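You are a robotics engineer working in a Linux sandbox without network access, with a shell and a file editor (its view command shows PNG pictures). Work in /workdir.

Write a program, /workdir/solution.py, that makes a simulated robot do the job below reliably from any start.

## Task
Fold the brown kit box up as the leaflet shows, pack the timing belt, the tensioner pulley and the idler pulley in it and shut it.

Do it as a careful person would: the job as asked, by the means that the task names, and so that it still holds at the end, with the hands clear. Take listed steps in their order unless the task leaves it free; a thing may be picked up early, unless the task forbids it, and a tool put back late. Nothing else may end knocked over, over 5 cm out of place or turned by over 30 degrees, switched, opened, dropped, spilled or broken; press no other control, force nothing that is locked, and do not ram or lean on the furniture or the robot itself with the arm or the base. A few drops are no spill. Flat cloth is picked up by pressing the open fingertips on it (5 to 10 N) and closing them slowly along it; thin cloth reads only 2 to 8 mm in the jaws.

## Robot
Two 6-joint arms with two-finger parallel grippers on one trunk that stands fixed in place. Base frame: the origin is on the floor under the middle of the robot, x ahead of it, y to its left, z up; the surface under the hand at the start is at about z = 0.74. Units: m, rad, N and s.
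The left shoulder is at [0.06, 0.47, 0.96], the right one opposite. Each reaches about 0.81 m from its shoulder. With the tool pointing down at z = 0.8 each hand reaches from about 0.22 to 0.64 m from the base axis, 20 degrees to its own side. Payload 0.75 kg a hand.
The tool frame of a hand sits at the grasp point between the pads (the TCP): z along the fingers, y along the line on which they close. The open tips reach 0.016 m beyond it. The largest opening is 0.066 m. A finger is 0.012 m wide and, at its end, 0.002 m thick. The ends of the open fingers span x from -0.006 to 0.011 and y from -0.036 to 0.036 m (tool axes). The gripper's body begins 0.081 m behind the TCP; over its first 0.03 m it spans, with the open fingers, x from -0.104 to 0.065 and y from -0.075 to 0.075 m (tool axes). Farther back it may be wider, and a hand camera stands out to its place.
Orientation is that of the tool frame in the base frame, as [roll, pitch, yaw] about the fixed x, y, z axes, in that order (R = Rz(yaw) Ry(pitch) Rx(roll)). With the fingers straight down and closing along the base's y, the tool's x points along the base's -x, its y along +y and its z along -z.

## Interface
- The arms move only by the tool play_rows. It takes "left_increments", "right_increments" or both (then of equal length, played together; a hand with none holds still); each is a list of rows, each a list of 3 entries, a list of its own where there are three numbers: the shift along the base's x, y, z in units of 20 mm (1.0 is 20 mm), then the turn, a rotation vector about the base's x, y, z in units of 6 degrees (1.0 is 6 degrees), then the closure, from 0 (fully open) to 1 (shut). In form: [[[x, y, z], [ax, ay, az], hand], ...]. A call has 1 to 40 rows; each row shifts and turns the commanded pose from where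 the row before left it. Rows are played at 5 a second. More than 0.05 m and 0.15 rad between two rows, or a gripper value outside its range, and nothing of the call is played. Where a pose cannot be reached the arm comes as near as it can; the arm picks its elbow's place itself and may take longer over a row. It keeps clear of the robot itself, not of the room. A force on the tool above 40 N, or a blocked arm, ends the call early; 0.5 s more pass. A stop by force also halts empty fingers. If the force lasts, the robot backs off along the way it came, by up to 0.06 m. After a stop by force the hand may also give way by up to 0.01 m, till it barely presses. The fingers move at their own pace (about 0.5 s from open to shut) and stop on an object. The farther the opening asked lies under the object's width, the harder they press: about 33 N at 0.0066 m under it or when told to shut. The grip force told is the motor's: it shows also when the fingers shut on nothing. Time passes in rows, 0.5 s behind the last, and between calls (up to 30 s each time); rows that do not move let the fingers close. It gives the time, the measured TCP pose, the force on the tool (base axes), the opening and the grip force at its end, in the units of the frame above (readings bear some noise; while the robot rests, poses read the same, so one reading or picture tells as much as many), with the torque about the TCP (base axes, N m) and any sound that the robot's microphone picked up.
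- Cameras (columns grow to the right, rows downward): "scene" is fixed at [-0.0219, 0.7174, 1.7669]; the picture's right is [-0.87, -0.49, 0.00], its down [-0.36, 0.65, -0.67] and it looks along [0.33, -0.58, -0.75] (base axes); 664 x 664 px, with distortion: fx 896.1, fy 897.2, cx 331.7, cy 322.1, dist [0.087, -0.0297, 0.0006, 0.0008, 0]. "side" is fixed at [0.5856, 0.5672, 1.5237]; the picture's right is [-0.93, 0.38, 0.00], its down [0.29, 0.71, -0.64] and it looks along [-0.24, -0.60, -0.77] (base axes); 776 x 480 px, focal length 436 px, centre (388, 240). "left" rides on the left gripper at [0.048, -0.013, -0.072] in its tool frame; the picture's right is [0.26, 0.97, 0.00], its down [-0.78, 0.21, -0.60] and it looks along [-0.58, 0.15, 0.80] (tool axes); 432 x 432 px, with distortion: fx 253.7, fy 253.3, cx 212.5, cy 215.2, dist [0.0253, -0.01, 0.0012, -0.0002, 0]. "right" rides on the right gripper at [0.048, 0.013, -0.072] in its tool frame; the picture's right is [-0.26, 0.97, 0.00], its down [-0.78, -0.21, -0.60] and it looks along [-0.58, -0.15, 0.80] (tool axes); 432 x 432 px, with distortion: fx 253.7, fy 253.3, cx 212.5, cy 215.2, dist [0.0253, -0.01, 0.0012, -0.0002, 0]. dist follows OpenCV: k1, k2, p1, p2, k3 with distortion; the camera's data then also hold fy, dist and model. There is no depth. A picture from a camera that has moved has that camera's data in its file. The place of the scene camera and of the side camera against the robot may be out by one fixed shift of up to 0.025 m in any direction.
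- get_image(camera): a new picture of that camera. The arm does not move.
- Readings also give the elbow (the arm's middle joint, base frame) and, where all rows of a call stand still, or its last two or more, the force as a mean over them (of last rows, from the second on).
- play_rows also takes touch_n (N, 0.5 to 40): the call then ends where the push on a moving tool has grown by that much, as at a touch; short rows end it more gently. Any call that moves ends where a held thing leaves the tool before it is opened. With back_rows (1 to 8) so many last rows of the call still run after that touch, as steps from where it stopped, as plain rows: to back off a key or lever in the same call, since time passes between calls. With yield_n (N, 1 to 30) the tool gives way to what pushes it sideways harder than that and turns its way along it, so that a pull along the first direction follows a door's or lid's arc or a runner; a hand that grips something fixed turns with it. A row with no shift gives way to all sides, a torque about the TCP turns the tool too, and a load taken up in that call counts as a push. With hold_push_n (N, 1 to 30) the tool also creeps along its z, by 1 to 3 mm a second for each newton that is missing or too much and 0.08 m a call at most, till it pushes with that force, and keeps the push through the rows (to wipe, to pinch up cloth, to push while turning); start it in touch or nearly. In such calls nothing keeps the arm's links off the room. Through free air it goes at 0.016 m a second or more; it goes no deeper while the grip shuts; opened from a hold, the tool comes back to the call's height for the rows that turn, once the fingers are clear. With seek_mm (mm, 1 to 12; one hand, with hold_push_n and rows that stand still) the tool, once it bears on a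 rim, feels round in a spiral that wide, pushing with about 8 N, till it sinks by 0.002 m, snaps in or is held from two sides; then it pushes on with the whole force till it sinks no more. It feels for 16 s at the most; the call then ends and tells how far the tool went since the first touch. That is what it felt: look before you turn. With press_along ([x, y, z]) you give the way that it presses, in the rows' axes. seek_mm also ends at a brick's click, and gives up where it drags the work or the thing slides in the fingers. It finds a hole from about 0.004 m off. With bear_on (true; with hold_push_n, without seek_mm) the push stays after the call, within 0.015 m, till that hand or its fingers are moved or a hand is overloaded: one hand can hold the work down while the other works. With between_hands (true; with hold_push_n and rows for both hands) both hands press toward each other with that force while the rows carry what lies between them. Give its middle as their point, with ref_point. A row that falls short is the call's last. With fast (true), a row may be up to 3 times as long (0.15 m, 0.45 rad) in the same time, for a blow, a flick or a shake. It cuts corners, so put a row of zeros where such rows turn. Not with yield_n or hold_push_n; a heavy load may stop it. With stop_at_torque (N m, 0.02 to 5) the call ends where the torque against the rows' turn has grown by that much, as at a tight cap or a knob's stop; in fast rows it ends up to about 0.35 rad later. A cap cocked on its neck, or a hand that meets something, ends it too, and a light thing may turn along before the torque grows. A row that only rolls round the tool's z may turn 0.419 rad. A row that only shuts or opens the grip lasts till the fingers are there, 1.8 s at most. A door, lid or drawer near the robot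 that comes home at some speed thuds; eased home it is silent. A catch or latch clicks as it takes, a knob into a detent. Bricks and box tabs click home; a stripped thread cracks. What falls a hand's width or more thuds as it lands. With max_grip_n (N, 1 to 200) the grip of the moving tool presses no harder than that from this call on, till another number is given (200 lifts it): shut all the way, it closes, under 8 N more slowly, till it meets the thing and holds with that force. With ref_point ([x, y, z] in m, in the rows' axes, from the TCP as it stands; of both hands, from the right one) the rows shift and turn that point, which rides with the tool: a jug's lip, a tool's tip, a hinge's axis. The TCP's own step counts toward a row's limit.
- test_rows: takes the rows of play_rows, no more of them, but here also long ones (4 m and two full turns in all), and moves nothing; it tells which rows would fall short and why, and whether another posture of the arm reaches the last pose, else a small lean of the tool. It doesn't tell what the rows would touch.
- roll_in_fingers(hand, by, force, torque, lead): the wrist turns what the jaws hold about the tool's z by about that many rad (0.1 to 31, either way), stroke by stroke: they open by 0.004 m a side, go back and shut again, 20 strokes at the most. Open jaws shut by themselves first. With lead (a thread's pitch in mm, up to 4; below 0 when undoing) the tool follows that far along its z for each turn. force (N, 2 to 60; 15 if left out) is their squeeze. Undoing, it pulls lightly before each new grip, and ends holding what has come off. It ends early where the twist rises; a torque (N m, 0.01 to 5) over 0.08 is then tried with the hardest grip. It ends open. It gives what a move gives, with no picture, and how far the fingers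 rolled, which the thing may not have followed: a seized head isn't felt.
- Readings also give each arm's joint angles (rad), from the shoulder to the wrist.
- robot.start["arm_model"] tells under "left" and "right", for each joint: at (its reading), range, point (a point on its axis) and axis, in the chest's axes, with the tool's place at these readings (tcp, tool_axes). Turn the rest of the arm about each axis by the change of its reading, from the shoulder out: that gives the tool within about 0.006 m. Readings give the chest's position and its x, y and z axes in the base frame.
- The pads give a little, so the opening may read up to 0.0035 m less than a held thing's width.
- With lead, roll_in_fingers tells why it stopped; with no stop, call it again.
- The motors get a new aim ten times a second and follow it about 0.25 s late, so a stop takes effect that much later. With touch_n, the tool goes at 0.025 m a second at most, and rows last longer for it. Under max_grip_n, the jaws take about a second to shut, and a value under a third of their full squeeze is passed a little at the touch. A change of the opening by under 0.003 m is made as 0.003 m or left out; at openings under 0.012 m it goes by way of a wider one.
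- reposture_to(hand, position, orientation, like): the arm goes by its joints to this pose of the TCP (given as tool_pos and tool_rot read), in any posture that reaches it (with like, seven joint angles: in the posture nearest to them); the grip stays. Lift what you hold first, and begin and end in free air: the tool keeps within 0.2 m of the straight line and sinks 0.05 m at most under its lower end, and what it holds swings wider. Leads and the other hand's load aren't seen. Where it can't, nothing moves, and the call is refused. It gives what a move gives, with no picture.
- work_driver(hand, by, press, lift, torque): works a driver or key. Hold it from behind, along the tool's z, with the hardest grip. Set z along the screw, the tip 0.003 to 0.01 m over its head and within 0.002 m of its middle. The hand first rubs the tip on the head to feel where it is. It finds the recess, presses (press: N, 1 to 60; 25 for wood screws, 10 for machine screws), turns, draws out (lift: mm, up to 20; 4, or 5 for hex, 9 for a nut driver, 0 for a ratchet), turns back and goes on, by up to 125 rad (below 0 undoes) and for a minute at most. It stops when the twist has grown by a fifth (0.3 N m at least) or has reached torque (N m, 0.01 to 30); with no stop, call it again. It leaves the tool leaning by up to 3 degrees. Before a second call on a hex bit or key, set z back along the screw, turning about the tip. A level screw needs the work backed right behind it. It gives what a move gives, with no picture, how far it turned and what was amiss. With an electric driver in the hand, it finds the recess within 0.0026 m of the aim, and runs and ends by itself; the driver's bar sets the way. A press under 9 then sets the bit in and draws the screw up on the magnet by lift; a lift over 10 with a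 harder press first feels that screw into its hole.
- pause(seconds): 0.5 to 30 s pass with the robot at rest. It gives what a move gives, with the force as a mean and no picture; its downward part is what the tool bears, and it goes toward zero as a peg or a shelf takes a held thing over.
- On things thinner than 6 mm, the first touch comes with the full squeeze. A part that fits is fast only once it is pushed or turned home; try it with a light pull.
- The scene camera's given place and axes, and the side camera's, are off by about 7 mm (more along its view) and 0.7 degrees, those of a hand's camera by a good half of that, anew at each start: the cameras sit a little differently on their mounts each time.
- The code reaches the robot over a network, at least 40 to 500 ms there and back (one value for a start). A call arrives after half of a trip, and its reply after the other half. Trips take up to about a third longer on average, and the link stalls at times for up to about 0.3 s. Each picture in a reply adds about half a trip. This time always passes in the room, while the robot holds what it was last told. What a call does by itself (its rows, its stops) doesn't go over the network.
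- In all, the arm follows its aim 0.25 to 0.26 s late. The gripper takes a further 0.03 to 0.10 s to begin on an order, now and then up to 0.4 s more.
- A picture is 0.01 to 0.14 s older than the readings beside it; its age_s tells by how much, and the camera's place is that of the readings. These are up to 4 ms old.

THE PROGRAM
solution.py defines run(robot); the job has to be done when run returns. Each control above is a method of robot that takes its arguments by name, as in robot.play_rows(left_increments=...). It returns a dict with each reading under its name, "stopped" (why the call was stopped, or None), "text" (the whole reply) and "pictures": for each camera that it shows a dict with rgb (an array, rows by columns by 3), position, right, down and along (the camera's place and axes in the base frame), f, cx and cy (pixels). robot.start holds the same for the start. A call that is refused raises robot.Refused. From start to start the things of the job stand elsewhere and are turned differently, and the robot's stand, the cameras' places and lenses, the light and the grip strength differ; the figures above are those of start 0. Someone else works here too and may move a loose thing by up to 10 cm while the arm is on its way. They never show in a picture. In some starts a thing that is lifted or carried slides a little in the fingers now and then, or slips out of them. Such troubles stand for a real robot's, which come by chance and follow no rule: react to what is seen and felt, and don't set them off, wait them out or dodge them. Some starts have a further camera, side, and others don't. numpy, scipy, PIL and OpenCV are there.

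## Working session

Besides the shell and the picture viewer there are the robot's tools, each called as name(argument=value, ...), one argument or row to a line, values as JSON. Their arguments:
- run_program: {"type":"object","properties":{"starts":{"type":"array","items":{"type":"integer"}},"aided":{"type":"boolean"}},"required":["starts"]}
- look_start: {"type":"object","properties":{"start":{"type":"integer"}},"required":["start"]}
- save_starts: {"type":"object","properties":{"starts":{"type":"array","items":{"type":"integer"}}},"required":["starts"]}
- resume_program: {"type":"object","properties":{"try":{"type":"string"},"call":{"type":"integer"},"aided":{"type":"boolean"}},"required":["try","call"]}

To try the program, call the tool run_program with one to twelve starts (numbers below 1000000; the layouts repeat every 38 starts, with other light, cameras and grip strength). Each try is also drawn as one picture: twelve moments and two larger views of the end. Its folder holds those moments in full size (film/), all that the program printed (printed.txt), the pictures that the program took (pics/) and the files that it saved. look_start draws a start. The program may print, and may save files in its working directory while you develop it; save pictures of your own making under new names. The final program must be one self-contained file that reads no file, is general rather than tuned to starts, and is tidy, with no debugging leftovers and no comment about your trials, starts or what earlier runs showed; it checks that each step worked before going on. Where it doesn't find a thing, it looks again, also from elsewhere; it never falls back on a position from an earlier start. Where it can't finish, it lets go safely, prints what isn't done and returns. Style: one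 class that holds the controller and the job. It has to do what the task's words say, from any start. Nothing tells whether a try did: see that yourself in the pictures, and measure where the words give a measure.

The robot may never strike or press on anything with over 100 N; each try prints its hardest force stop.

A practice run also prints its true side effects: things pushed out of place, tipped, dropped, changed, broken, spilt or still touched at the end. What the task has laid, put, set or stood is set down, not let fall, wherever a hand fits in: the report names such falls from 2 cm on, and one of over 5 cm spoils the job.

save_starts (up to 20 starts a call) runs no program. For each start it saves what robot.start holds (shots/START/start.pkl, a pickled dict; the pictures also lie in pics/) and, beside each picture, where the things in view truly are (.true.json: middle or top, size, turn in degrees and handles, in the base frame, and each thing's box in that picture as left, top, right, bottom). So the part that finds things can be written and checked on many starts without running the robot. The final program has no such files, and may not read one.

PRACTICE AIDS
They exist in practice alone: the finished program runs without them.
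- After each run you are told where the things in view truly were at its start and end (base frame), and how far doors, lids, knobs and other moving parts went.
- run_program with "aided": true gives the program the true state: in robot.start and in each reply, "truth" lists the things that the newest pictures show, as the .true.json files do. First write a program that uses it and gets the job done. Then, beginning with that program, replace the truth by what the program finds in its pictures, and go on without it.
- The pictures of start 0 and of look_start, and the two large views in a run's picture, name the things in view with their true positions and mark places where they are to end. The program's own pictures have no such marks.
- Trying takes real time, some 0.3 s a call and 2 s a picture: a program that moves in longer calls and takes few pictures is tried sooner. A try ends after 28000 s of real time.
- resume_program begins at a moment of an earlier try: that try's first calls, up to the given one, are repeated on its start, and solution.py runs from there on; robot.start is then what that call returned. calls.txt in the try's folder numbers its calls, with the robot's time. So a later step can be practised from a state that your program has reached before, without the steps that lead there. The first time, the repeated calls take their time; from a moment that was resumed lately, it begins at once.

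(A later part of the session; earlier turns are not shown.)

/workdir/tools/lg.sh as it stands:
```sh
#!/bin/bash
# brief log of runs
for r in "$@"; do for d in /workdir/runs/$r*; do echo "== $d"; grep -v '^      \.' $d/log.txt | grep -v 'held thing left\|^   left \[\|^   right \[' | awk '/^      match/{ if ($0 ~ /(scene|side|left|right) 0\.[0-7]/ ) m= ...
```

run_program(
  starts=[119,161,218,232],
  aided=true,
)

```text
start 119: the program ran to its end; ended at 1643 s after 674 calls; force stops 0; side effects: none; picture: runs/065_start119/film.png
truly, at the start (base frame, m): brown kit box middle [0.406, -0.017, 0.741], turned 38.0 degrees; timing belt middle [0.408, 0.455, 0.751], turned 27.0 degrees; brown kit box inside top [0.405, -0.016, 0.743], turned 38.0 degrees; tensioner pulley middle [0.33, -0.367, 0.751], turned 99.0 degrees; idler pulley middle [0.363, -0.282, 0.751], turned -40.0 degrees; brown kit box left front ear middle [0.384, -0.184, 0.741], turned to -0.0 degrees (shut 90.0, open 0.0); brown kit box back wall middle [0.335, 0.074, 0.741], turned to -0.0 degrees (shut 90.0, open 0.0); brown kit box lid middle [0.267, 0.161, 0.741], turned to -0.0 degrees (shut 90.0, open 0.0); brown kit box left back ear middle [0.241, -0.001, 0.741], turned to 0.0 degrees (shut 90.0, open 0.0); brown kit box inner wall middle [0.511, -0.151, 0.741], turned to -0.0 degrees (shut 90.0, open 0.0); brown kit box left lid wing middle [0.178, 0.095, 0.741], turned to 0.0 degrees (shut 90.0, open 0.0); brown kit box wall top middle [0.495, -0.13, 0.741], turned to -0.0 degrees (shut 90.0, open 0.0); brown kit box front wall middle [0.478, -0.109, 0.741], turned to -0.0 degrees (shut 90.0, open 0.0); brown kit box right lid wing middle [0.352, 0.232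, 0.741], turned to 0.0 degrees (shut 90.0, open 0.0); brown kit box right back ear middle [0.43, 0.148, 0.741], turned to 0.0 degrees (shut 90.0, open 0.0); brown kit box left side middle [0.311, -0.092, 0.741], turned to 0.0 degrees (shut 90.0, open 0.0)
truly, at the end (base frame, m): brown kit box wall top middle [0.391, -0.089, 0.79], turned to 80.8 degrees (shut 90.0, open 0.0); brown kit box front wall middle [0.391, -0.092, 0.766], turned to 89.5 degrees (shut 90.0, open 0.0); brown kit box inner wall middle [0.391, -0.085, 0.767], turned to 98.2 degrees (shut 90.0, open 0.0); brown kit box lid middle [0.395, 0.004, 0.787], turned to 91.6 degrees (shut 90.0, open 0.0); brown kit box left lid wing middle [0.304, 0.006, 0.768], turned to 94.5 degrees (shut 90.0, open 0.0); brown kit box left side middle [0.298, 0.003, 0.766], turned to 90.0 degrees (shut 90.0, open 0.0); brown kit box right lid wing middle [0.487, -0.002, 0.768], turned to 87.9 degrees (shut 90.0, open 0.0); brown kit box right side middle [0.491, -0.004, 0.766], turned to 89.3 degrees (shut 90.0, open 0.0); brown kit box back wall middle [0.398, 0.091, 0.766], turned to 89.9 degrees (shut 90.0, open 0.0)
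truly, parts that move: brown kit box left front ear turns from 90 (shut) to 0 (open) degrees: -0 at the start, -75.8 to 140.2 on the way, 89.6 at the end; brown kit box back wall turns from 90 (shut) to 0 (open) degrees: -0 at the start, -1.3 to 90.5 on the way, 89.9 at the end; brown kit box lid turns from 90 (shut) to 0 (open) degrees: -0 at the start, -1.1 to 91.6 on the way, 91.6 at the end; brown kit box left back ear turns from 90 (shut) to 0 (open) degrees: 0 at the start, -75.8 to 146.8 on the way, 89.6 at the end; brown kit box inner wall turns from 90 (shut) to 0 (open) degrees: -0 at the start, -0 to 110.3 on the way, 98.2 at the end; brown kit box left lid wing turns from 90 (shut) to 0 (open) degrees: 0 at the start, -0.2 to 160.3 on the way, 94.5 at the end; brown kit box wall top turns from 90 (shut) to 0 (open) degrees: -0 at the start, -0.1 to 97.6 on the way, 80.8 at the end; brown kit box front wall turns from 90 (shut) to 0 (open) degrees: -0 at the start, -0 to 90.5 on the way, 89.5 at the end
Trouble on the way to pack the timing belt: the timing belt isn't in the jaws.
Trouble on the way to pack the timing belt: the timing belt isn't in the jaws.
Trouble on the way to pack the timing belt: the timing belt isn't in the jaws.
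The box is folded, packed and shut.
steps 28

start 161: the program ran to its end; ended at 1244 s after 536 calls; force stops 0; side effects: none; picture: runs/065_start161/film.png
truly, at the start (base frame, m): brown kit box middle [0.425, 0.013, 0.741], turned 27.0 degrees; timing belt middle [0.417, 0.412, 0.751], turned 21.0 degrees; brown kit box inside top [0.424, 0.014, 0.743], turned 27.0 degrees; tensioner pulley middle [0.523, -0.279, 0.751], turned -48.0 degrees; idler pulley middle [0.653, -0.186, 0.751], turned -81.0 degrees; brown kit box left front ear middle [0.371, -0.147, 0.741], turned to -0.0 degrees (shut 90.0, open 0.0); brown kit box left side middle [0.317, -0.042, 0.741], turned to 0.0 degrees (shut 90.0, open 0.0); brown kit box front wall middle [0.477, -0.091, 0.741], turned to -0.0 degrees (shut 90.0, open 0.0); brown kit box wall top middle [0.49, -0.115, 0.741], turned to -0.0 degrees (shut 90.0, open 0.0); brown kit box inner wall middle [0.502, -0.139, 0.741], turned to 0.0 degrees (shut 90.0, open 0.0); brown kit box back wall middle [0.372, 0.116, 0.741], turned to -0.0 degrees (shut 90.0, open 0.0); brown kit box lid middle [0.322, 0.214, 0.741], turned to -0.0 degrees (shut 90.0, open 0.0); brown kit box left back ear middle [0.265, 0.06, 0.741], turned to 0.0 degrees (shut 90.0, open 0.0); brown kit box left lid wing middle [0.222, 0.167, 0.741], turned to 0.0 degrees (shut 90.0, open 0.0); brown kit box right back ear middle [0.48, 0.17, 0.741], turned to 0.0 degrees (shut 90.0, open 0.0); brown kit box right lid wing middle [0.419, 0.267, 0.741], turned to 0.0 degrees (shut 90.0, open 0.0)
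truly, at the end (base frame, m): brown kit box wall top middle [0.398, -0.082, 0.79], turned to 81.3 degrees (shut 90.0, open 0.0); brown kit box front wall middle [0.398, -0.086, 0.766], turned to 89.5 degrees (shut 90.0, open 0.0); brown kit box inner wall middle [0.399, -0.079, 0.767], turned to 97.8 degrees (shut 90.0, open 0.0); brown kit box lid flap middle [0.399, -0.075, 0.765], turned to 88.7 degrees (shut 90.0, open 0.0); brown kit box lid middle [0.402, 0.011, 0.787], turned to 91.6 degrees (shut 90.0, open 0.0); brown kit box left lid wing middle [0.312, 0.012, 0.768], turned to 94.5 degrees (shut 90.0, open 0.0); brown kit box left side middle [0.306, 0.01, 0.766], turned to 90.2 degrees (shut 90.0, open 0.0); brown kit box right lid wing middle [0.494, 0.004, 0.768], turned to 91.4 degrees (shut 90.0, open 0.0); brown kit box right side middle [0.499, 0.002, 0.766], turned to 89.3 degrees (shut 90.0, open 0.0); brown kit box back wall middle [0.406, 0.098, 0.766], turned to 90.0 degrees (shut 90.0, open 0.0); box leaflet middle [0.742, 0.112, 0.873], turned -95.0 degrees
truly, parts that move: brown kit box left front ear turns from 90 (shut) to 0 (open) degrees: -0 at the start, -78 to 140.6 on the way, 89.6 at the end; brown kit box left side turns from 90 (shut) to 0 (open) degrees: 0 at the start, 0 to 160.6 on the way, 90.2 at the end; brown kit box front wall turns from 90 (shut) to 0 (open) degrees: -0 at the start, -0 to 90.6 on the way, 89.5 at the end; brown kit box wall top turns from 90 (shut) to 0 (open) degrees: -0 at the start, -0 to 98.3 on the way, 81.3 at the end; brown kit box inner wall turns from 90 (shut) to 0 (open) degrees: 0 at the start, 0 to 109.3 on the way, 97.8 at the end; brown kit box back wall turns from 90 (shut) to 0 (open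) degrees: -0 at the start, -0.7 to 90.5 on the way, 90 at the end; brown kit box lid turns from 90 (shut) to 0 (open) degrees: -0 at the start, -1.1 to 91.6 on the way, 91.6 at the end; brown kit box left back ear turns from 90 (shut) to 0 (open) degrees: 0 at the start, -78 to 150.5 on the way, 89.6 at the end
The box is folded, packed and shut.
steps 28

start 218: the program ran to its end; ended at 1362 s after 541 calls; force stops 1, the hardest at 42 N; side effects: none; picture: runs/065_start218/film.png
truly, at the start (base frame, m): brown kit box middle [0.451, 0.019, 0.741], turned 179.0 degrees; timing belt middle [0.513, 0.352, 0.751], turned 62.0 degrees; brown kit box inside top [0.451, 0.017, 0.743], turned 179.0 degrees; tensioner pulley middle [0.412, -0.47, 0.751], turned -178.0 degrees; idler pulley middle [0.532, -0.422, 0.751], turned 115.0 degrees; brown kit box right side middle [0.331, 0.021, 0.741], turned to 0.0 degrees (shut 90.0, open 0.0); brown kit box right front ear middle [0.332, 0.138, 0.741], turned to -0.0 degrees (shut 90.0, open 0.0); brown kit box front wall middle [0.453, 0.135, 0.741], turned to -0.0 degrees (shut 90.0, open 0.0); brown kit box lid flap middle [0.447, -0.313, 0.741], turned to 0.0 degrees (shut 90.0, open 0.0); brown kit box wall top middle [0.453, 0.162, 0.741], turned to -0.0 degrees (shut 90.0, open 0.0); brown kit box inner wall middle [0.453, 0.189, 0.741], turned to 0.0 degrees (shut 90.0, open 0.0); brown kit box right back ear middle [0.329, -0.095, 0.741], turned to 0.0 degrees (shut 90.0, open 0.0); brown kit box lid middle [0.448, -0.207, 0.741], turned to 0.0 degrees (shut 90.0, open 0.0); brown kit box back wall middle [0.45, -0.097, 0.741], turned to -0.0 degrees (shut 90.0, open 0.0); brown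 kit box left lid wing middle [0.559, -0.212, 0.741], turned to 0.0 degrees (shut 90.0, open 0.0); brown kit box right lid wing middle [0.338, -0.209, 0.741], turned to 0.0 degrees (shut 90.0, open 0.0)
truly, at the end (base frame, m): brown kit box middle [0.433, 0.1, 0.741], turned -172.0 degrees; timing belt middle [0.425, 0.127, 0.754], turned 9.0 degrees; brown kit box inside top [0.433, 0.098, 0.743], turned -172.0 degrees; tensioner pulley middle [0.394, 0.056, 0.754], turned -79.0 degrees; idler pulley middle [0.474, 0.071, 0.754], turned -151.0 degrees; brown kit box lid flap middle [0.471, -0.179, 0.864], turned to 62.1 degrees (shut 90.0, open 0.0); glaze bottle middle [0.355, 0.76, 0.795], turned -90.0 degrees; brown kit box wall top middle [0.421, 0.188, 0.79], turned to 83.0 degrees (shut 90.0, open 0.0); compound bottle middle [0.425, 0.755, 0.79], turned -90.0 degrees; brown kit box front wall middle [0.42, 0.191, 0.766], turned to 89.4 degrees (shut 90.0, open 0.0); brown kit box inner wall middle [0.421, 0.184, 0.767], turned to 96.1 degrees (shut 90.0, open 0.0); polish bottle middle [0.495, 0.765, 0.795], turned -90.0 degrees; brown kit box right lid wing middle [0.369, -0.114, 0.814], turned to 90.6 degrees (shut 90.0, open 0.0); brown kit box lid middle [0.461, -0.11, 0.797], turned to 24.2 degrees (shut 90.0, open 0.0); sealant bottle middle [0.565, 0.765, 0.79], turned -90.0 degrees; brown kit box right side middle [0.337, 0.087, 0.766], turned to 88.9 degrees (shut 90.0, open 0.0)
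truly, parts that move: brown kit box right side turns from 90 (shut) to 0 (open) degrees: 0 at the start, 0 to 160.1 on the way, 88.9 at the end; brown kit box right front ear turns from 90 (shut) to 0 (open) degrees: -0 at the start, -76.1 to 140.6 on the way, 89.6 at the end; brown kit box front wall turns from 90 (shut) to 0 (open) degrees: -0 at the start, -0 to 90.6 on the way, 89.4 at the end; brown kit box lid flap turns from 90 (shut) to 0 (open) degrees: 0 at the start, -2.5 to 108.6 on the way, 62.1 at the end; brown kit box wall top turns from 90 (shut) to 0 (open) degrees: -0 at the start, -0 to 98.3 on the way, 83 at the end; brown kit box inner wall turns from 90 (shut) to 0 (open) degrees: 0 at the start, 0 to 109.2 on the way, 96.1 at the end; brown kit box right back ear turns from 90 (shut) to 0 (open) degrees: 0 at the start, -76.1 to 148.1 on the way, 86.8 at the end; brown kit box lid turns from 90 (shut) to 0 (open) degrees: 0 at the start, -1.1 to 60.7 on the way, 24.2 at the end
Trouble on the way to shut the lid: the wings don't go in.
Trouble on the way to shut the lid: stopped in row 24 (right hand): the force on the tool passed its limit at 42 N (the readings are from after the stop); the commanded pose is now the measured one.
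Gave up: could not shut the lid. Not done: shutting the lid.
steps 28

start 232: the program ran to its end; ended at 1389 s after 547 calls; force stops 0; side effects: none; picture: runs/065_start232/film.png
truly, at the start (base frame, m): brown kit box middle [0.396, -0.035, 0.741], turned -1.0 degrees; timing belt middle [0.674, 0.403, 0.751], turned -91.0 degrees; brown kit box inside top [0.396, -0.033, 0.743], turned -1.0 degrees; tensioner pulley middle [0.603, -0.294, 0.751], turned -123.0 degrees; idler pulley middle [0.453, -0.418, 0.751], turned -69.0 degrees; brown kit box inner wall middle [0.393, -0.205, 0.741], turned to 0.0 degrees (shut 90.0, open 0.0); brown kit box wall top middle [0.393, -0.178, 0.741], turned to -0.0 degrees (shut 90.0, open 0.0); brown kit box front wall middle [0.394, -0.151, 0.741], turned to -0.0 degrees (shut 90.0, open 0.0); brown kit box right front ear middle [0.514, -0.155, 0.741], turned to -0.0 degrees (shut 90.0, open 0.0); brown kit box left front ear middle [0.273, -0.15, 0.741], turned to -0.0 degrees (shut 90.0, open 0.0); brown kit box left back ear middle [0.277, 0.082, 0.741], turned to 0.0 degrees (shut 90.0, open 0.0); brown kit box left side middle [0.275, -0.033, 0.741], turned to 0.0 degrees (shut 90.0, open 0.0); brown kit box back wall middle [0.398, 0.081, 0.741], turned to -0.0 degrees (shut 90.0, open 0.0); brown kit box right side middle [0.516, -0.037, 0.741], turned to 0.0 degrees (shut 90.0, open 0.0); brown kit box left lid wing middle [0.289, 0.196, 0.741], turned to 0.0 degrees (shut 90.0, open 0.0); brown kit box lid middle [0.4, 0.191, 0.741], turned to 0.0 degrees (shut 90.0, open 0.0)
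truly, at the end (base frame, m): brown kit box middle [0.396, -0.004, 0.741], turned -3.0 degrees; brown kit box wall top middle [0.391, -0.092, 0.79], turned to 82.3 degrees (shut 90.0, open 0.0); brown kit box front wall middle [0.391, -0.095, 0.766], turned to 89.5 degrees (shut 90.0, open 0.0); brown kit box inner wall middle [0.391, -0.088, 0.767], turned to 96.8 degrees (shut 90.0, open 0.0); brown kit box lid flap middle [0.392, -0.084, 0.764], turned to 85.4 degrees (shut 90.0, open 0.0); brown kit box lid middle [0.397, 0.003, 0.787], turned to 94.3 degrees (shut 90.0, open 0.0); brown kit box left lid wing middle [0.305, 0.006, 0.768], turned to 91.0 degrees (shut 90.0, open 0.0); brown kit box left side middle [0.3, 0.002, 0.766], turned to 90.1 degrees (shut 90.0, open 0.0); brown kit box right lid wing middle [0.487, -0.005, 0.768], turned to 94.1 degrees (shut 90.0, open 0.0); brown kit box right side middle [0.493, -0.009, 0.766], turned to 89.5 degrees (shut 90.0, open 0.0); brown kit box back wall middle [0.402, 0.089, 0.766], turned to 87.6 degrees (shut 90.0, open 0.0); brown kit box right back ear middle [0.471, 0.08, 0.766], turned to 90.5 degrees (shut 90.0, open 0.0); box leaflet middle [0.78, -0.009, 0.873], turned -73.0 degrees
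truly, parts that move: brown kit box inner wall turns from 90 (shut) to 0 (open) degrees: 0 at the start, 0 to 109 on the way, 96.8 at the end; brown kit box wall top turns from 90 (shut) to 0 (open) degrees: -0 at the start, -0 to 98.3 on the way, 82.3 at the end; brown kit box front wall turns from 90 (shut) to 0 (open) degrees: -0 at the start, -0 to 90.6 on the way, 89.5 at the end; brown kit box right front ear turns from 90 (shut) to 0 (open) degrees: -0 at the start, -23.3 to 139.7 on the way, 89.6 at the end; brown kit box left front ear turns from 90 (shut) to 0 (open) degrees: -0 at the start, -76.3 to 139.6 on the way, 89.6 at the end; brown kit box left back ear turns from 90 (shut) to 0 (open) degrees: 0 at the start, -76.2 to 145.4 on the way, 89.4 at the end; brown kit box left side turns from 90 (shut) to 0 (open) degrees: 0 at the start, 0 to 160.1 on the way, 90.1 at the end; brown kit box back wall turns from 90 (shut) to 0 (open) degrees: -0 at the start, -0.7 to 90.6 on the way, 87.6 at the end
The box is folded, packed and shut.
steps 28
```

```bash
cd /workdir; sed -i "s/| awk '\/^\[0-9\]\/{printf \"\\\\n%s\",\$0; next}/| awk '\/^[0-9]\/{printf \"\\\\n%s\",\$0; next}/" tools/lg.sh; tools/lg.sh 065_start119 065_start218 | cut -c1-700
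```

```text
== /workdir/runs/065_start119

1 survey 0.19 t=6survey [408.5 -11.3  38.4] [2.5 5.7 0. ] | seen [ 0 -1  0]  [0 1
2 clear_bench  t=106 | low pulley:right:0.00 pulley:right:0.38 pulley:scene:0.72 | seen [0 0 0]  [-1  0
3 slide_blank  t=175 | seen [-3  1  9]  [-1  0 | seen [-1 -2  3]  [-1  0 | seen [ 1 -3  2]  [ 0 -1
4 survey 0.1 t=246survey [424.  -81.4   1.8] [4.  7.6 0. ] | seen [ 1 -1  0]  [-1  1
5 pick_up_ear[-1]  t=349 | seen [ 2 -2  0] feN2 [-2  1 | seen [0 0 0] feN0 [-1  0 | seen [ 0 -1  0] feN1 [-1  0 | seen [0 0 0] feN1 [-1  0 | seen [0 0 0] feN23 [-2  0
6 lift_side[-1]  t=483 | seen [1 1 0] sN26 feN32 [-2  0
7 sweep_side[-1]  t=516 | seen [4 1 2] sN97 feN-43 beN-43 [-2  0
8 pick_up_ear[1]  t=558 | seen [0 0 0] feF20 [-1  0
9 lift_side[1]  t=584 | seen [0 0 0] sF27 feF24 [-2  0
10 sweep_side[1]  t=618 | seen [-6 -1 -3] sF82 feF-3 beF1 [-2 -1
11 turn_ear[1]  t=670 | seen [-1  0  1] feF80 [-1  0
12 turn_ear[-1]  t=715 | seen [ 0 -1  0] sN86 feN82 [-2  1
13 sweep_ear[1]  t=768 | seen [-2  3  0] sF74 beF88 [-1  1
14 sweep_ear[-1]  t=804 | seen [0 1 0] sN92 beN84(87) [-1  0
15 lift_front[]  t=831 | seen [7 5 0] fw19 feN82 [-2  0
16 lock_front  t=871 | >> heard: click, click | seen [-2  3  0] fw90 wt54(81) iw93(98) feN100(90) sF87 feF98(90) [-2  0
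17 raise_back[]  t=926 | seen [-2  1  0] bw42 lid4 [0 0
18 turn_wing[-1]  t=988 | seen [0 0 0] wN80 [-1 -1
19 turn_wing[1]  t=1043 | seen [1 1 0] bw46(40) lid0(7) wF83 [-1 -1
20 pinch_wing[1]  t=1098 | seen [-3  0  2] bw46(41) lid0(7) wF92(88) [-1  0
22 pinch_wing[-1]  t=1154 | seen [-1  5 -1] bw44(39) lid0(7) wN98(95) wF94(88) [ 0 -1
24 bend_flap[]  t=1220 | seen [-1  1  1] bw43(38) lid-0(7) flap65 wF90 [-1 -1
25 pack timing belt t=1274 | TROUBLE the timing belt isn't in the jaws ['pack:1352', 'transfer:1274', 'set_down:1280'] | seen [0 0 0] bw43(38) lid-0(7) [-1  0 | TROUBLE the timing belt isn't in the jaws ['pack:1352', 'transfer:1274', 'set_down:1280'] | seen [0 0 0] bw43(38) lid-0(7) wF94(88) [-1  0 | TROUBLE the timing belt isn't in the jaws ['pack:1352', 'transfer:1274', 'set_down:1280'] | seen [0 0 0] bw43(38) lid-0(7) wF93(88) [-1 -1 | seen [0 0 0] bw43(38) lid-0(7) [-1 -1
26 pack tensioner pulley t=1469 | low pulley:right:0.40 | seen [0 0 0] bw43(38) lid-0(7) [-1  0
27 pack idler pulley t=1514 | seen [0 0 0] bw43(38) lid-0(7) wF94(88) [-1  0
28 shut_lid  t=1559 | seen [ 0 -3 -1] bw89 lid91 flap64(89) wF64(88) [ 0 -1
== /workdir/runs/065_start218

1 survey 0.19 t=5survey [ 450.3   19.4 -180.5] [-0.7  0.4  0. ] | seen [0 0 0]  [0 0
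2 clear_bench  t=91 | seen [0 0 0]  [0 0
3 slide_blank  t=136 | seen [ 6 12 -1]  [1 0
4 survey 0.1 t=160survey [ 429.9   69.3 -179.1] [-0.1  1.3 -0. ] | seen [0 0 0]  [0 0
5 pick_up_ear[-1]  t=258 | seen [ 2 -1  0] feN23 [ 0 -1
6 lift_side[-1]  t=290 | seen [0 0 0] sN26 feN35 [-1 -1
7 sweep_side[-1]  t=325 | seen [1 0 0] sN96 feN-43 beN-40 [0 0
8 pick_up_ear[1]  t=367 | seen [0 0 0] feF22 [-1  0
9 lift_side[1]  t=392 | seen [0 0 0] sF26 feF26 [ 0 -1
10 sweep_side[1]  t=426 | seen [-7 -2 -3] sF82 feF-3 beF124(-1) [ 0 -1
11 turn_ear[1]  t=478 | seen [-2  1  0] feF78 beF124(-1) [ 0 -1
12 turn_ear[-1]  t=522 | seen [ 0 -1  0] sN85 feN78 beF126(-1) [-1  0
14 sweep_ear[-1]  t=573 | seen [-1  3  0] beN86 beF179(-1) [-2 -1
15 lift_front[]  t=609 | seen [7 3 0] fw18 beF180(-1) [-1  0
16 lock_front  t=649 | >> heard: click, click | seen [-1  3  1] fw90 wt58(80) iw90(99) feN85(90) sF88 feF98(90) beF181(-1) [-1  0
17 raise_back[]  t=698 | seen [-3  0  1] bw31(34) lid22(19) wF0(-7) [-1  0
18 turn_wing[-1]  t=760 | seen [0 2 1] wN78 wF0(-7) [-2 -2
19 turn_wing[1]  t=815 | seen [-1  2  0] wF84 [-2 -1
20 pinch_wing[1]  t=868 | seen [-3  3  3] bw33(27) lid19(26) wF92(88) [-2 -3
22 pinch_wing[-1]  t=922 | seen [ 1  4 -1] bw30 lid24 wN94 [-2 -1
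24 bend_flap[]  t=987 | seen [-2  1  0] bw34(26) lid12(23) flap66(62) wF93(88) [ 0 -1
25 pack timing belt t=1039 | seen [0 0 0] bw32(26) lid14(23) wF93(88) [ 0 -1
26 pack tensioner pulley t=1086 | seen [0 0 0] bw32(26) lid16(23) wF93(88) [-1 -1
27 pack idler pulley t=1134 | seen [-1  0  0] lid19(23) [-1 -2
28 shut_lid  t=1182 | TROUBLE the wings don't go in ['shut_lid:1221', 'tuck_flap:1183'] | seen [ 14 -41  -2] bw33 lid27 flap61 wN110(91) [-1  0 | >> stopped in row 24 (right hand): the force on the tool passed its limit at 42 N (the readings are from after the stop); t | TROUBLE stopped in row 24 (right hand): the force on the tool passed its limit at 42 N (the readings are from after the stop); the commanded pose i | seen [38 45 -4] bw33(13) lid26 flap135(62) wN108(91) wF123(88) [ -2 -65 | seen [  1 -21  -1] bw48(9) lid5 flap140(62) wN106(91) beF179(-10) wF132 [ -1 -95 | TROUBLE could not shut the lid ['shut:1439', 'achieve:1521', 'achieve:1376']
```

```bash
cd /workdir && awk '/^5 pick/,/^6 lift/' runs/065_start119/log.txt | cut -c1-130; awk '/^25 pack/,/^26 pack/' runs/065_start119/log.txt | grep -v 'let_go\|seen' | cut -c1-110; grep -A3 '^   left' runs/065_start119/log.txt | head -12 | cut -c1-140
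```

```text
5 pick_up_ear[-1]  t=349
      .pin:765 B[ 4.8 61.8 13.1] e[-0.1  1.8 -0.8] F[-3  3  4] g0.0 | box [-1  1] -1 
      .pin:766 B[ 6.4 60.3  5.7] e[1.3 0.2 0.7] F[-7  8 22] g0.0 | box [-1  1] -1 
      .pick_up_ear:847 F[-117.7 -120.    14.1] e[0.2 1.  1.2] F[1 2 2] g65.8 | box [0 0] -1 
      .pick_up_ear:848 F[-119.  -121.2    2.2] e[-1.  -0.2 -0.7] F[0 1 8] g65.8 | box [0 0] -1 
      .pick_up_ear:850 F[-118.3 -121.1    2.4] e[ 0.3 -0.1  0.2] F[ -3 -10  19] g66.0 | box [0 0] -1 
      .pick_up_ear:850 F[-117.9 -121.3    2.4] e[ 0.5 -0.4  0.3] F[ -6 -11  18] g66.0 | box [0 0] -1 
      .pick_up_ear:850 F[-117.4 -121.2    2.7] e[ 0.8 -0.2  0.5] F[-10 -13  17] g66.0 | box [0 0] -1 
      .pick_up_ear:853 F[-118.1  -95.    60.6] e[ 0.1 -0.2 -1. ] F[ 4  4 -3] g65.8 | box [0 0] -1 
   seen [ 2 -2  0] feN2 [-2  1
      .pick_up_ear:847 F[-116.3 -121.5   13.6] e[ 1.6 -0.4  0.7] F[2 0 2] g65.8 | box [-1  1] -1 
      .pick_up_ear:848 F[-118.5 -121.9    2.4] e[-0.6 -0.8 -0.5] F[ 1 -1  5] g65.5 | box [-1  1] -1 
      .pick_up_ear:850 F[-118.5 -121.6    2.4] e[-0.  -0.1 -0. ] F[-1 -8 14] g66.0 | box [-1  1] -1 
      .pick_up_ear:850 F[-117.6 -121.7    2.8] e[ 0.6 -0.3  0.5] F[-4 -9 20] g66.0 | box [-1  1] -1 
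      .pick_up_ear:850 F[-117.6 -121.7    2.8] e[ 0.3 -0.2  0.4] F[ -7 -10  12] g66.0 | box [-1  1] -1 
      .pick_up_ear:853 F[-117.4  -95.5   61.9] e[ 0.7 -0.2 -0.1] F[ 3  3 -2] g65.8 | box [-1  1] -1 
   seen [0 0 0] feN0 [-1  0
      .pick_up_ear:847 F[-117.3 -121.5   14.5] e[ 0.5 -0.5  1.6] F[3 0 2] g65.8 | box [-1  0] -1 
      .pick_up_ear:848 F[-119.  -121.2    2.5] e[-1.  -0.2 -0.4] F[-1 -2  9] g65.8 | box [-1  0] -1 
      .pick_up_ear:850 F[-118.3 -121.4    2.7] e[ 0.5 -0.3  0.2] F[-1 -8 15] g66.0 | box [-1  0] -1 
      .pick_up_ear:850 F[-118.1 -121.3    2.8] e[ 0.5 -0.2  0.3] F[-3 -8 17] g66.0 | box [-1  0] -1 
      .pick_up_ear:850 F[-118.1 -121.3    2.8] e[ 0.4 -0.2  0.3] F[ -6 -11  15] g66.0 | box [-1  0] -1 
      .pick_up_ear:853 F[-119.6  -94.9   62. ] e[-1.   0.1  0. ] F[ 1  2 -3] g65.8 | box [-1  0] -1 
   seen [ 0 -1  0] feN1 [-1  0
      .pick_up_ear:847 F[-115.7 -121.    15. ] e[2.3 0.  2.1] F[1 1 2] g65.8 | box [-1  0] -1 
      .pick_up_ear:848 F[-118.7 -121.5    2.3] e[-0.8 -0.5 -0.6] F[0 0 9] g65.8 | box [-1  0] -1 
      .pick_up_ear:850 F[-118.6 -121.3    2.4] e[0.3 0.1 0.1] F[-2 -9 18] g66.0 | box [-1  0] -1 
      .pick_up_ear:850 F[-117.7 -121.4    2.6] e[ 1.  -0.4  0.4] F[ -5 -13  20] g66.0 | box [-1  0] -1 
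      .pick_up_ear:850 F[-117.7 -121.3    2.6] e[ 0.5 -0.1  0.3] F[ -9 -14  15] g66.0 | box [-1  0] -1 
      .pick_up_ear:853 F[-118.6  -93.9   61.2] e[-0.3  1.1 -0.6] F[ 3  4 -2] g65.8 | box [-1  0] -1 
   seen [0 0 0] feN1 [-1  0
      .pick_up_ear:847 F[-117.6 -121.3   14.1] e[ 0.3 -0.3  1.2] F[0 1 2] g65.8 | box [-1  0] -1 
      .pick_up_ear:848 F[-119.4 -122.4    2.5] e[-1.4 -1.3 -0.4] F[ 0 -1 10] g65.8 | box [-1  0] -1 
      .pick_up_ear:850 F[-118.7 -120.     2.9] e[0.6 2.1 0.3] F[ 0 -3  4] g66.0 | box [-1  0] -1 
      .pick_up_ear:850 F[-118.1 -115.1    3.1] e[0.7 4.5 0.7] F[-4 -7  5] g66.0 | box [-1  0] -1 
      .pick_up_ear:850 F[-118.1 -114.9    2.5] e[0.3 0.  0. ] F[ -7 -14   8] g66.0 | box [-1  0] -1 
      .pick_up_ear:853 F[-118.9  -90.4   60.2] e[-0.5 -1.8 -1.7] F[ 2  1 -2] g65.8 | box [-1  0] -1 feN22
   seen [0 0 0] feN23 [-2  0
6 lift_side[-1]  t=483
25 pack timing belt t=1274
      match timing belt left 0.97 [405.5 462.   28. ] [-6.5 -0.6]
      .take:1248 B[ -2.3 450.9 106.1] e[0.4 0.4 1.1] F[1 0 2] g65.5 | box [-1 -1] -1 bw38 lid7 flap65 beN86 wN
      match timing belt left 0.98 [405.5 462.   28. ] [-6.5 -0.6]
      .take:1248 B[ -2.1 450.2  39.9] e[ 0.7 -0.3 -0.1] F[0 1 2] g65.5 | box [-1 -1] -1 bw38 lid7 flap65 beN86
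      match timing belt left 0.96 [405.5 462.   28. ] [-6.5 -0.6]
      .take:1253 B[ -2.6 450.9   4.5] e[ 0.1  0.3 -0.5] F[1 0 2] g65.5 | box [-1 -1] -1 bw38 lid7 flap65 beN86
      .take:1254 B[ -4.8 451.    3.2] e[-2.   0.4 -1.8] F[1 0 3] g40.8 | box [-1 -1] -1 bw38 lid7 flap65 beN86
      .transfer:1271 B[ -4.8 451.2  21.5] e[-1.9  0.7 -3.5] F[-1  0 -4] g41.9 | box [-1 -1] -1 bw38 lid7 flap6
   >> stopped in row 1 (left hand): the held thing left the tool; the commanded pose is now the measured one
   TROUBLE the timing belt isn't in the jaws ['pack:1352', 'transfer:1274', 'set_down:1280']
      match timing belt left 0.98 [405.5 463.5  30. ] [-5.5 -1.1]
      .take:1248 B[ -3.1 451.5 106.1] e[ 1.3 -1.1  1.1] F[1 0 3] g65.8 | box [-1  0] -1 bw38 lid7 flap65 beN86
      match timing belt left 0.98 [404.  463.5  30. ] [-7.  -1.1]
      .take:1248 B[ -4.8 452.3  39.6] e[ 1.1 -0.2 -0.4] F[2 0 2] g65.8 | box [-1  0] -1 bw38 lid7 flap65 beN86
      match timing belt left 0.96 [404.  463.5  30. ] [-7.  -1.1]
      .take:1253 B[ -5.7 453.6   4.8] e[ 0.2  1.1 -0.2] F[1 0 2] g65.8 | box [-1  0] -1 bw38 lid7 flap65 beN86
      .take:1254 B[ -7.3 454.4   3.2] e[-1.4  1.9 -1.8] F[2 0 4] g40.8 | box [-1  0] -1 bw38 lid7 flap65 beN86
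      .transfer:1271 B[ -8.1 454.4  21.8] e[-2.1  1.9 -3.2] F[ 0  1 -4] g40.8 | box [-1  0] -1 bw38 lid7 flap6
   >> stopped in row 5 (left hand): the held thing left the tool; the commanded pose is now the measured one
   TROUBLE the timing belt isn't in the jaws ['pack:1352', 'transfer:1274', 'set_down:1280']
      match timing belt left 0.99 [402.5 462.   46. ] [-6.5 -1.6]
      .take:1248 B[ -5.5 451.7 105.9] e[1.8 0.7 0.9] F[1 0 2] g65.8 | box [-1  0] -1 bw38 lid7 flap65 beN86 wN
      match timing belt left 0.98 [402.5 462.   46. ] [-6.5 -1.6]
      .take:1248 B[ -6.5 450.5  40.4] e[ 0.8 -0.4  0.4] F[1 0 3] g65.8 | box [-1  0] -1 bw38 lid7 flap65 beN86
      match timing belt left 0.96 [401.  460.5  46. ] [-8.  -3.1]
      .take:1253 B[ -8.8 449.3   4.8] e[-0.1 -0.1 -0.2] F[1 1 2] g65.8 | box [-1  0] -1 bw38 lid7 flap65 beN86
      .take:1254 B[-12.  448.6   2.3] e[-3.2 -0.8 -2.7] F[0 0 2] g40.8 | box [-1  0] -1 bw38 lid7 flap65 beN86
      .transfer:1271 B[-12.1 449.3  21.4] e[-3.2 -0.2 -3.6] F[-1 -1 -4] g42.1 | box [-1  0] -1 bw38 lid7 flap6
   >> stopped in row 1 (left hand): the held thing left the tool; the commanded pose is now the measured one
   TROUBLE the timing belt isn't in the jaws ['pack:1352', 'transfer:1274', 'set_down:1280']
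      match timing belt left 0.98 [401.  460.5  48. ] [-7.  -1.1]
      .take:1248 B[ -7.5 449.2 106.6] e[1.3 0.2 1.6] F[0 0 2] g66.0 | box [-1 -1] -1 bw38 lid7 flap65 beN86 wN
      match timing belt left 0.98 [401.  460.5  48. ] [-7.  -1.1]
      .take:1248 B[ -7.7 448.4  39.4] e[ 1.  -0.5 -0.6] F[2 1 2] g66.0 | box [-1 -1] -1 bw38 lid7 flap65 beN86
      match timing belt left 0.96 [401. 459.  48.] [-7.  -2.6]
      .take:1253 B[ -8.3 446.5   4.7] e[ 0.4 -0.9 -0.3] F[1 0 2] g66.0 | box [-1 -1] -1 bw38 lid7 flap65 beN86
      .take:1254 B[ -9.7 446.6   3.5] e[-0.9 -0.8 -1.5] F[1 2 5] g40.8 | box [-1 -1] -1 bw38 lid7 flap65 beN86
      .transfer:1271 B[-10.7 446.8  22.6] e[-1.8 -0.6 -2.5] F[-1  0 -5] g40.8 | box [-1 -1] -1 bw38 lid7 flap6
      .set_down:1283 B[-3.7 35.7 65.2] e[-3.7 -2.3  0.2] F[1 0 1] g40.8 | box [-1 -1] -1 fw90 wt81 iw98 bw38 l
      .set_down:1285 B[-3.8 35.2  9.2] e[-3.8 -2.8  1.2] F[-1  0  4] g40.8 | box [-1 -1] -1 fw90 wt81 iw98 bw3
      .set_down:1286 B[-5.2 36.5  7. ] e[-5.1 -1.5 -1. ] F[-2  2  2] g53.8 | box [-1 -1] -1 fw90 wt81 iw98 bw3
      .set_down:1287 B[-3.5 36.3 64. ] e[-3.5 -1.8 -1. ] F[ 0  1 -2] g53.8 | box [-1 -1] -1 fw90 wt81 iw98 bw3
      match timing belt left 0.97 [399.8  48.   -2. ] [0.8 0.4]
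26 pack tensioner pulley t=1469
   left [  3.1   1.6   0.8  -0.5   3.6  -2.1 -25.9   3.2  -0.9 113.4   4.  -16.7  -1.1  -1.4  -2.5]
   right [ -0.9  -0.4   2.8  -0.6   0.5  -7.4   1.7   4.3  -6.2  26.  -14.4 -64.    1.8   1.6   0.6]
   seen [ 0 -1  0]  [0 1
2 clear_bench  t=106
--
   left [  3.6   1.6   1.2  -0.3   1.6  -3.3 -23.    2.1   1.9 115.    3.  -12.8  -0.1  -2.   -2.1]
   right [ -1.2  -0.6   3.7  -0.9   1.   -7.9  -0.8   9.7 -12.3  24.1 -16.7 -66.3  -0.2   1.9   1.2]
   seen [ 1 -1  0]  [-1  1
5 pick_up_ear[-1]  t=349
```

```bash
cd /workdir && tools/lg.sh 065_start161 065_start232 | cut -c1-300
```

```text
== /workdir/runs/065_start161

1 survey 0.19 t=5survey [420.6  11.2  26.8] [-4.4 -1.8 -0. ] | seen [0 0 0]  [0 0
2 clear_bench  t=87 | low pulley:right:0.36 | seen [0 0 0]  [0 0
3 slide_blank  t=149 | seen [8 6 5]  [0 0 | seen [ 3 -1  2]  [-1  0
4 survey 0.1 t=192survey [425.  -81.    1.8] [-4. -2. -0.] | seen [0 0 0]  [0 0
5 pick_up_ear[-1]  t=284 | seen [ 3 -4  0] feN25 [0 0
6 lift_side[-1]  t=313 | seen [ 0 -2  0] sN26 feN29 [0 1
7 sweep_side[-1]  t=344 | seen [1 0 0] sN97 feN-44 beN-43 [0 0
8 pick_up_ear[1]  t=384 | seen [1 0 0] feF20 [0 0
9 lift_side[1]  t=407 | seen [0 0 0] sF24 feF26 [0 0
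10 sweep_side[1]  t=438 | seen [-6 -2 -2] sF84 feF-3 beF-2 [0 0
11 turn_ear[1]  t=488 | seen [-2  0  0] feF79 [0 0
12 turn_ear[-1]  t=529 | seen [-4 -3 -1] sN85 feN82 [-1  1
13 sweep_ear[1]  t=579 | seen [0 3 0] sF78 beF88 [0 0
14 sweep_ear[-1]  t=613 | seen [0 1 0] sN90 beN87 [ 0 -1
15 lift_front[]  t=638 | seen [8 4 0] fw19 [0 0
16 lock_front  t=674 | >> heard: click, click | seen [-2  4  1] fw90 wt81 iw108(99) sF89 feF98(90) [0 0
17 raise_back[]  t=722 | seen [-2 -1  0] bw44(40) lid2(7) [-1  0
18 turn_wing[-1]  t=781 | seen [1 1 0] wN80 [-2 -2
19 turn_wing[1]  t=833 | seen [-1  1  0] wF84 [-2 -1
20 pinch_wing[1]  t=883 | seen [-3  1  1] wF94 [-1 -1
22 pinch_wing[-1]  t=934 | seen [ 2  2 -1] wN97 [-1  0
24 bend_flap[]  t=994 | seen [0 0 0] bw39 flap65 [-2 -1
25 pack timing belt t=1043 | seen [0 0 0]  [-2 -1
26 pack tensioner pulley t=1088 | seen [0 0 0]  [-2 -1
27 pack idler pulley t=1127 | seen [0 0 0]  [-2 -1
28 shut_lid  t=1166 | seen [ 0 -6 -1] bw90 lid91 flap69(89) beN84(90) wF84(91) [-1  0
== /workdir/runs/065_start232

1 survey 0.19 t=6survey [401.9 -33.6  -0.7] [5.9 1.4 0. ] | seen [0 0 0]  [0 0
2 clear_bench  t=98 | low belt:left:0.76 pulley:right:0.00 | seen [ 0 -1  0]  [-1  1
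3 slide_blank  t=172 | seen [ 1  9 -1]  [-1 -1
4 survey 0.1 t=197survey [422.7 -72.   -1.1] [ 6.7  1.  -0. ] | seen [0 0 0]  [0 0
5 pick_up_ear[-1]  t=296 | seen [ 2 -2  0] feN22 [-1  0
6 lift_side[-1]  t=330 | seen [ 1 -2  0] sN27 feN35 [-1  2
7 sweep_side[-1]  t=365 | seen [2 2 0] sN96 feN-43 beN-43 [-1  0
8 pick_up_ear[1]  t=407 | seen [1 1 1] feF22 [ 0 -1
9 lift_side[1]  t=433 | seen [0 0 0] sF24 feF27 [ 0 -1
10 sweep_side[1]  t=466 | seen [-6 -3 -2] sF83 feF-2 beF-2 [-1  0
11 turn_ear[1]  t=518 | seen [-1  1  0] feF81 [-2  1
12 turn_ear[-1]  t=564 | seen [-3 -3  0] sN86 feN81 [-1  2
13 sweep_ear[1]  t=617 | seen [0 5 0] sF76 beF91 [0 0
14 sweep_ear[-1]  t=654 | seen [0 1 0] sN90 beN88 [ 0 -1
15 lift_front[]  t=681 | seen [6 3 0] fw19 feN83 [-1  0
16 lock_front  t=721 | seen [ 2 -1  0] fw90 wt55(79) iw92(100) sF88 feF84(90) [-1  0 | >> heard: click, click | seen [0 0 0] fw90 wt56(80) iw91(99) feF84(90) [-1  0
17 raise_back[]  t=806 | seen [-2 -2  0] bw42 lid4 [0 0
18 turn_wing[-1]  t=870 | seen [-1  1  0] wN78 [-1  0
19 turn_wing[1]  t=925 | seen [0 1 0] wF85(80) [-1 -1
20 pinch_wing[1]  t=980 | seen [0 1 1] wF98(94) [0 1
22 pinch_wing[-1]  t=1036 | seen [ 2  3 -2] wN92 [0 1
24 bend_flap[]  t=1102 | seen [0 0 0] lid2(7) flap66 [0 0
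25 pack timing belt t=1155 | seen [0 0 0] lid2(7) [0 0
26 pack tensioner pulley t=1208 | seen [0 0 0] lid2(7) [0 0
27 pack idler pulley t=1256 | seen [0 0 0] lid2(7) [0 0
28 shut_lid  t=1300 | seen [  4 -13  -1] bw89 lid93 flap70(85) wF81(94) [0 0
```

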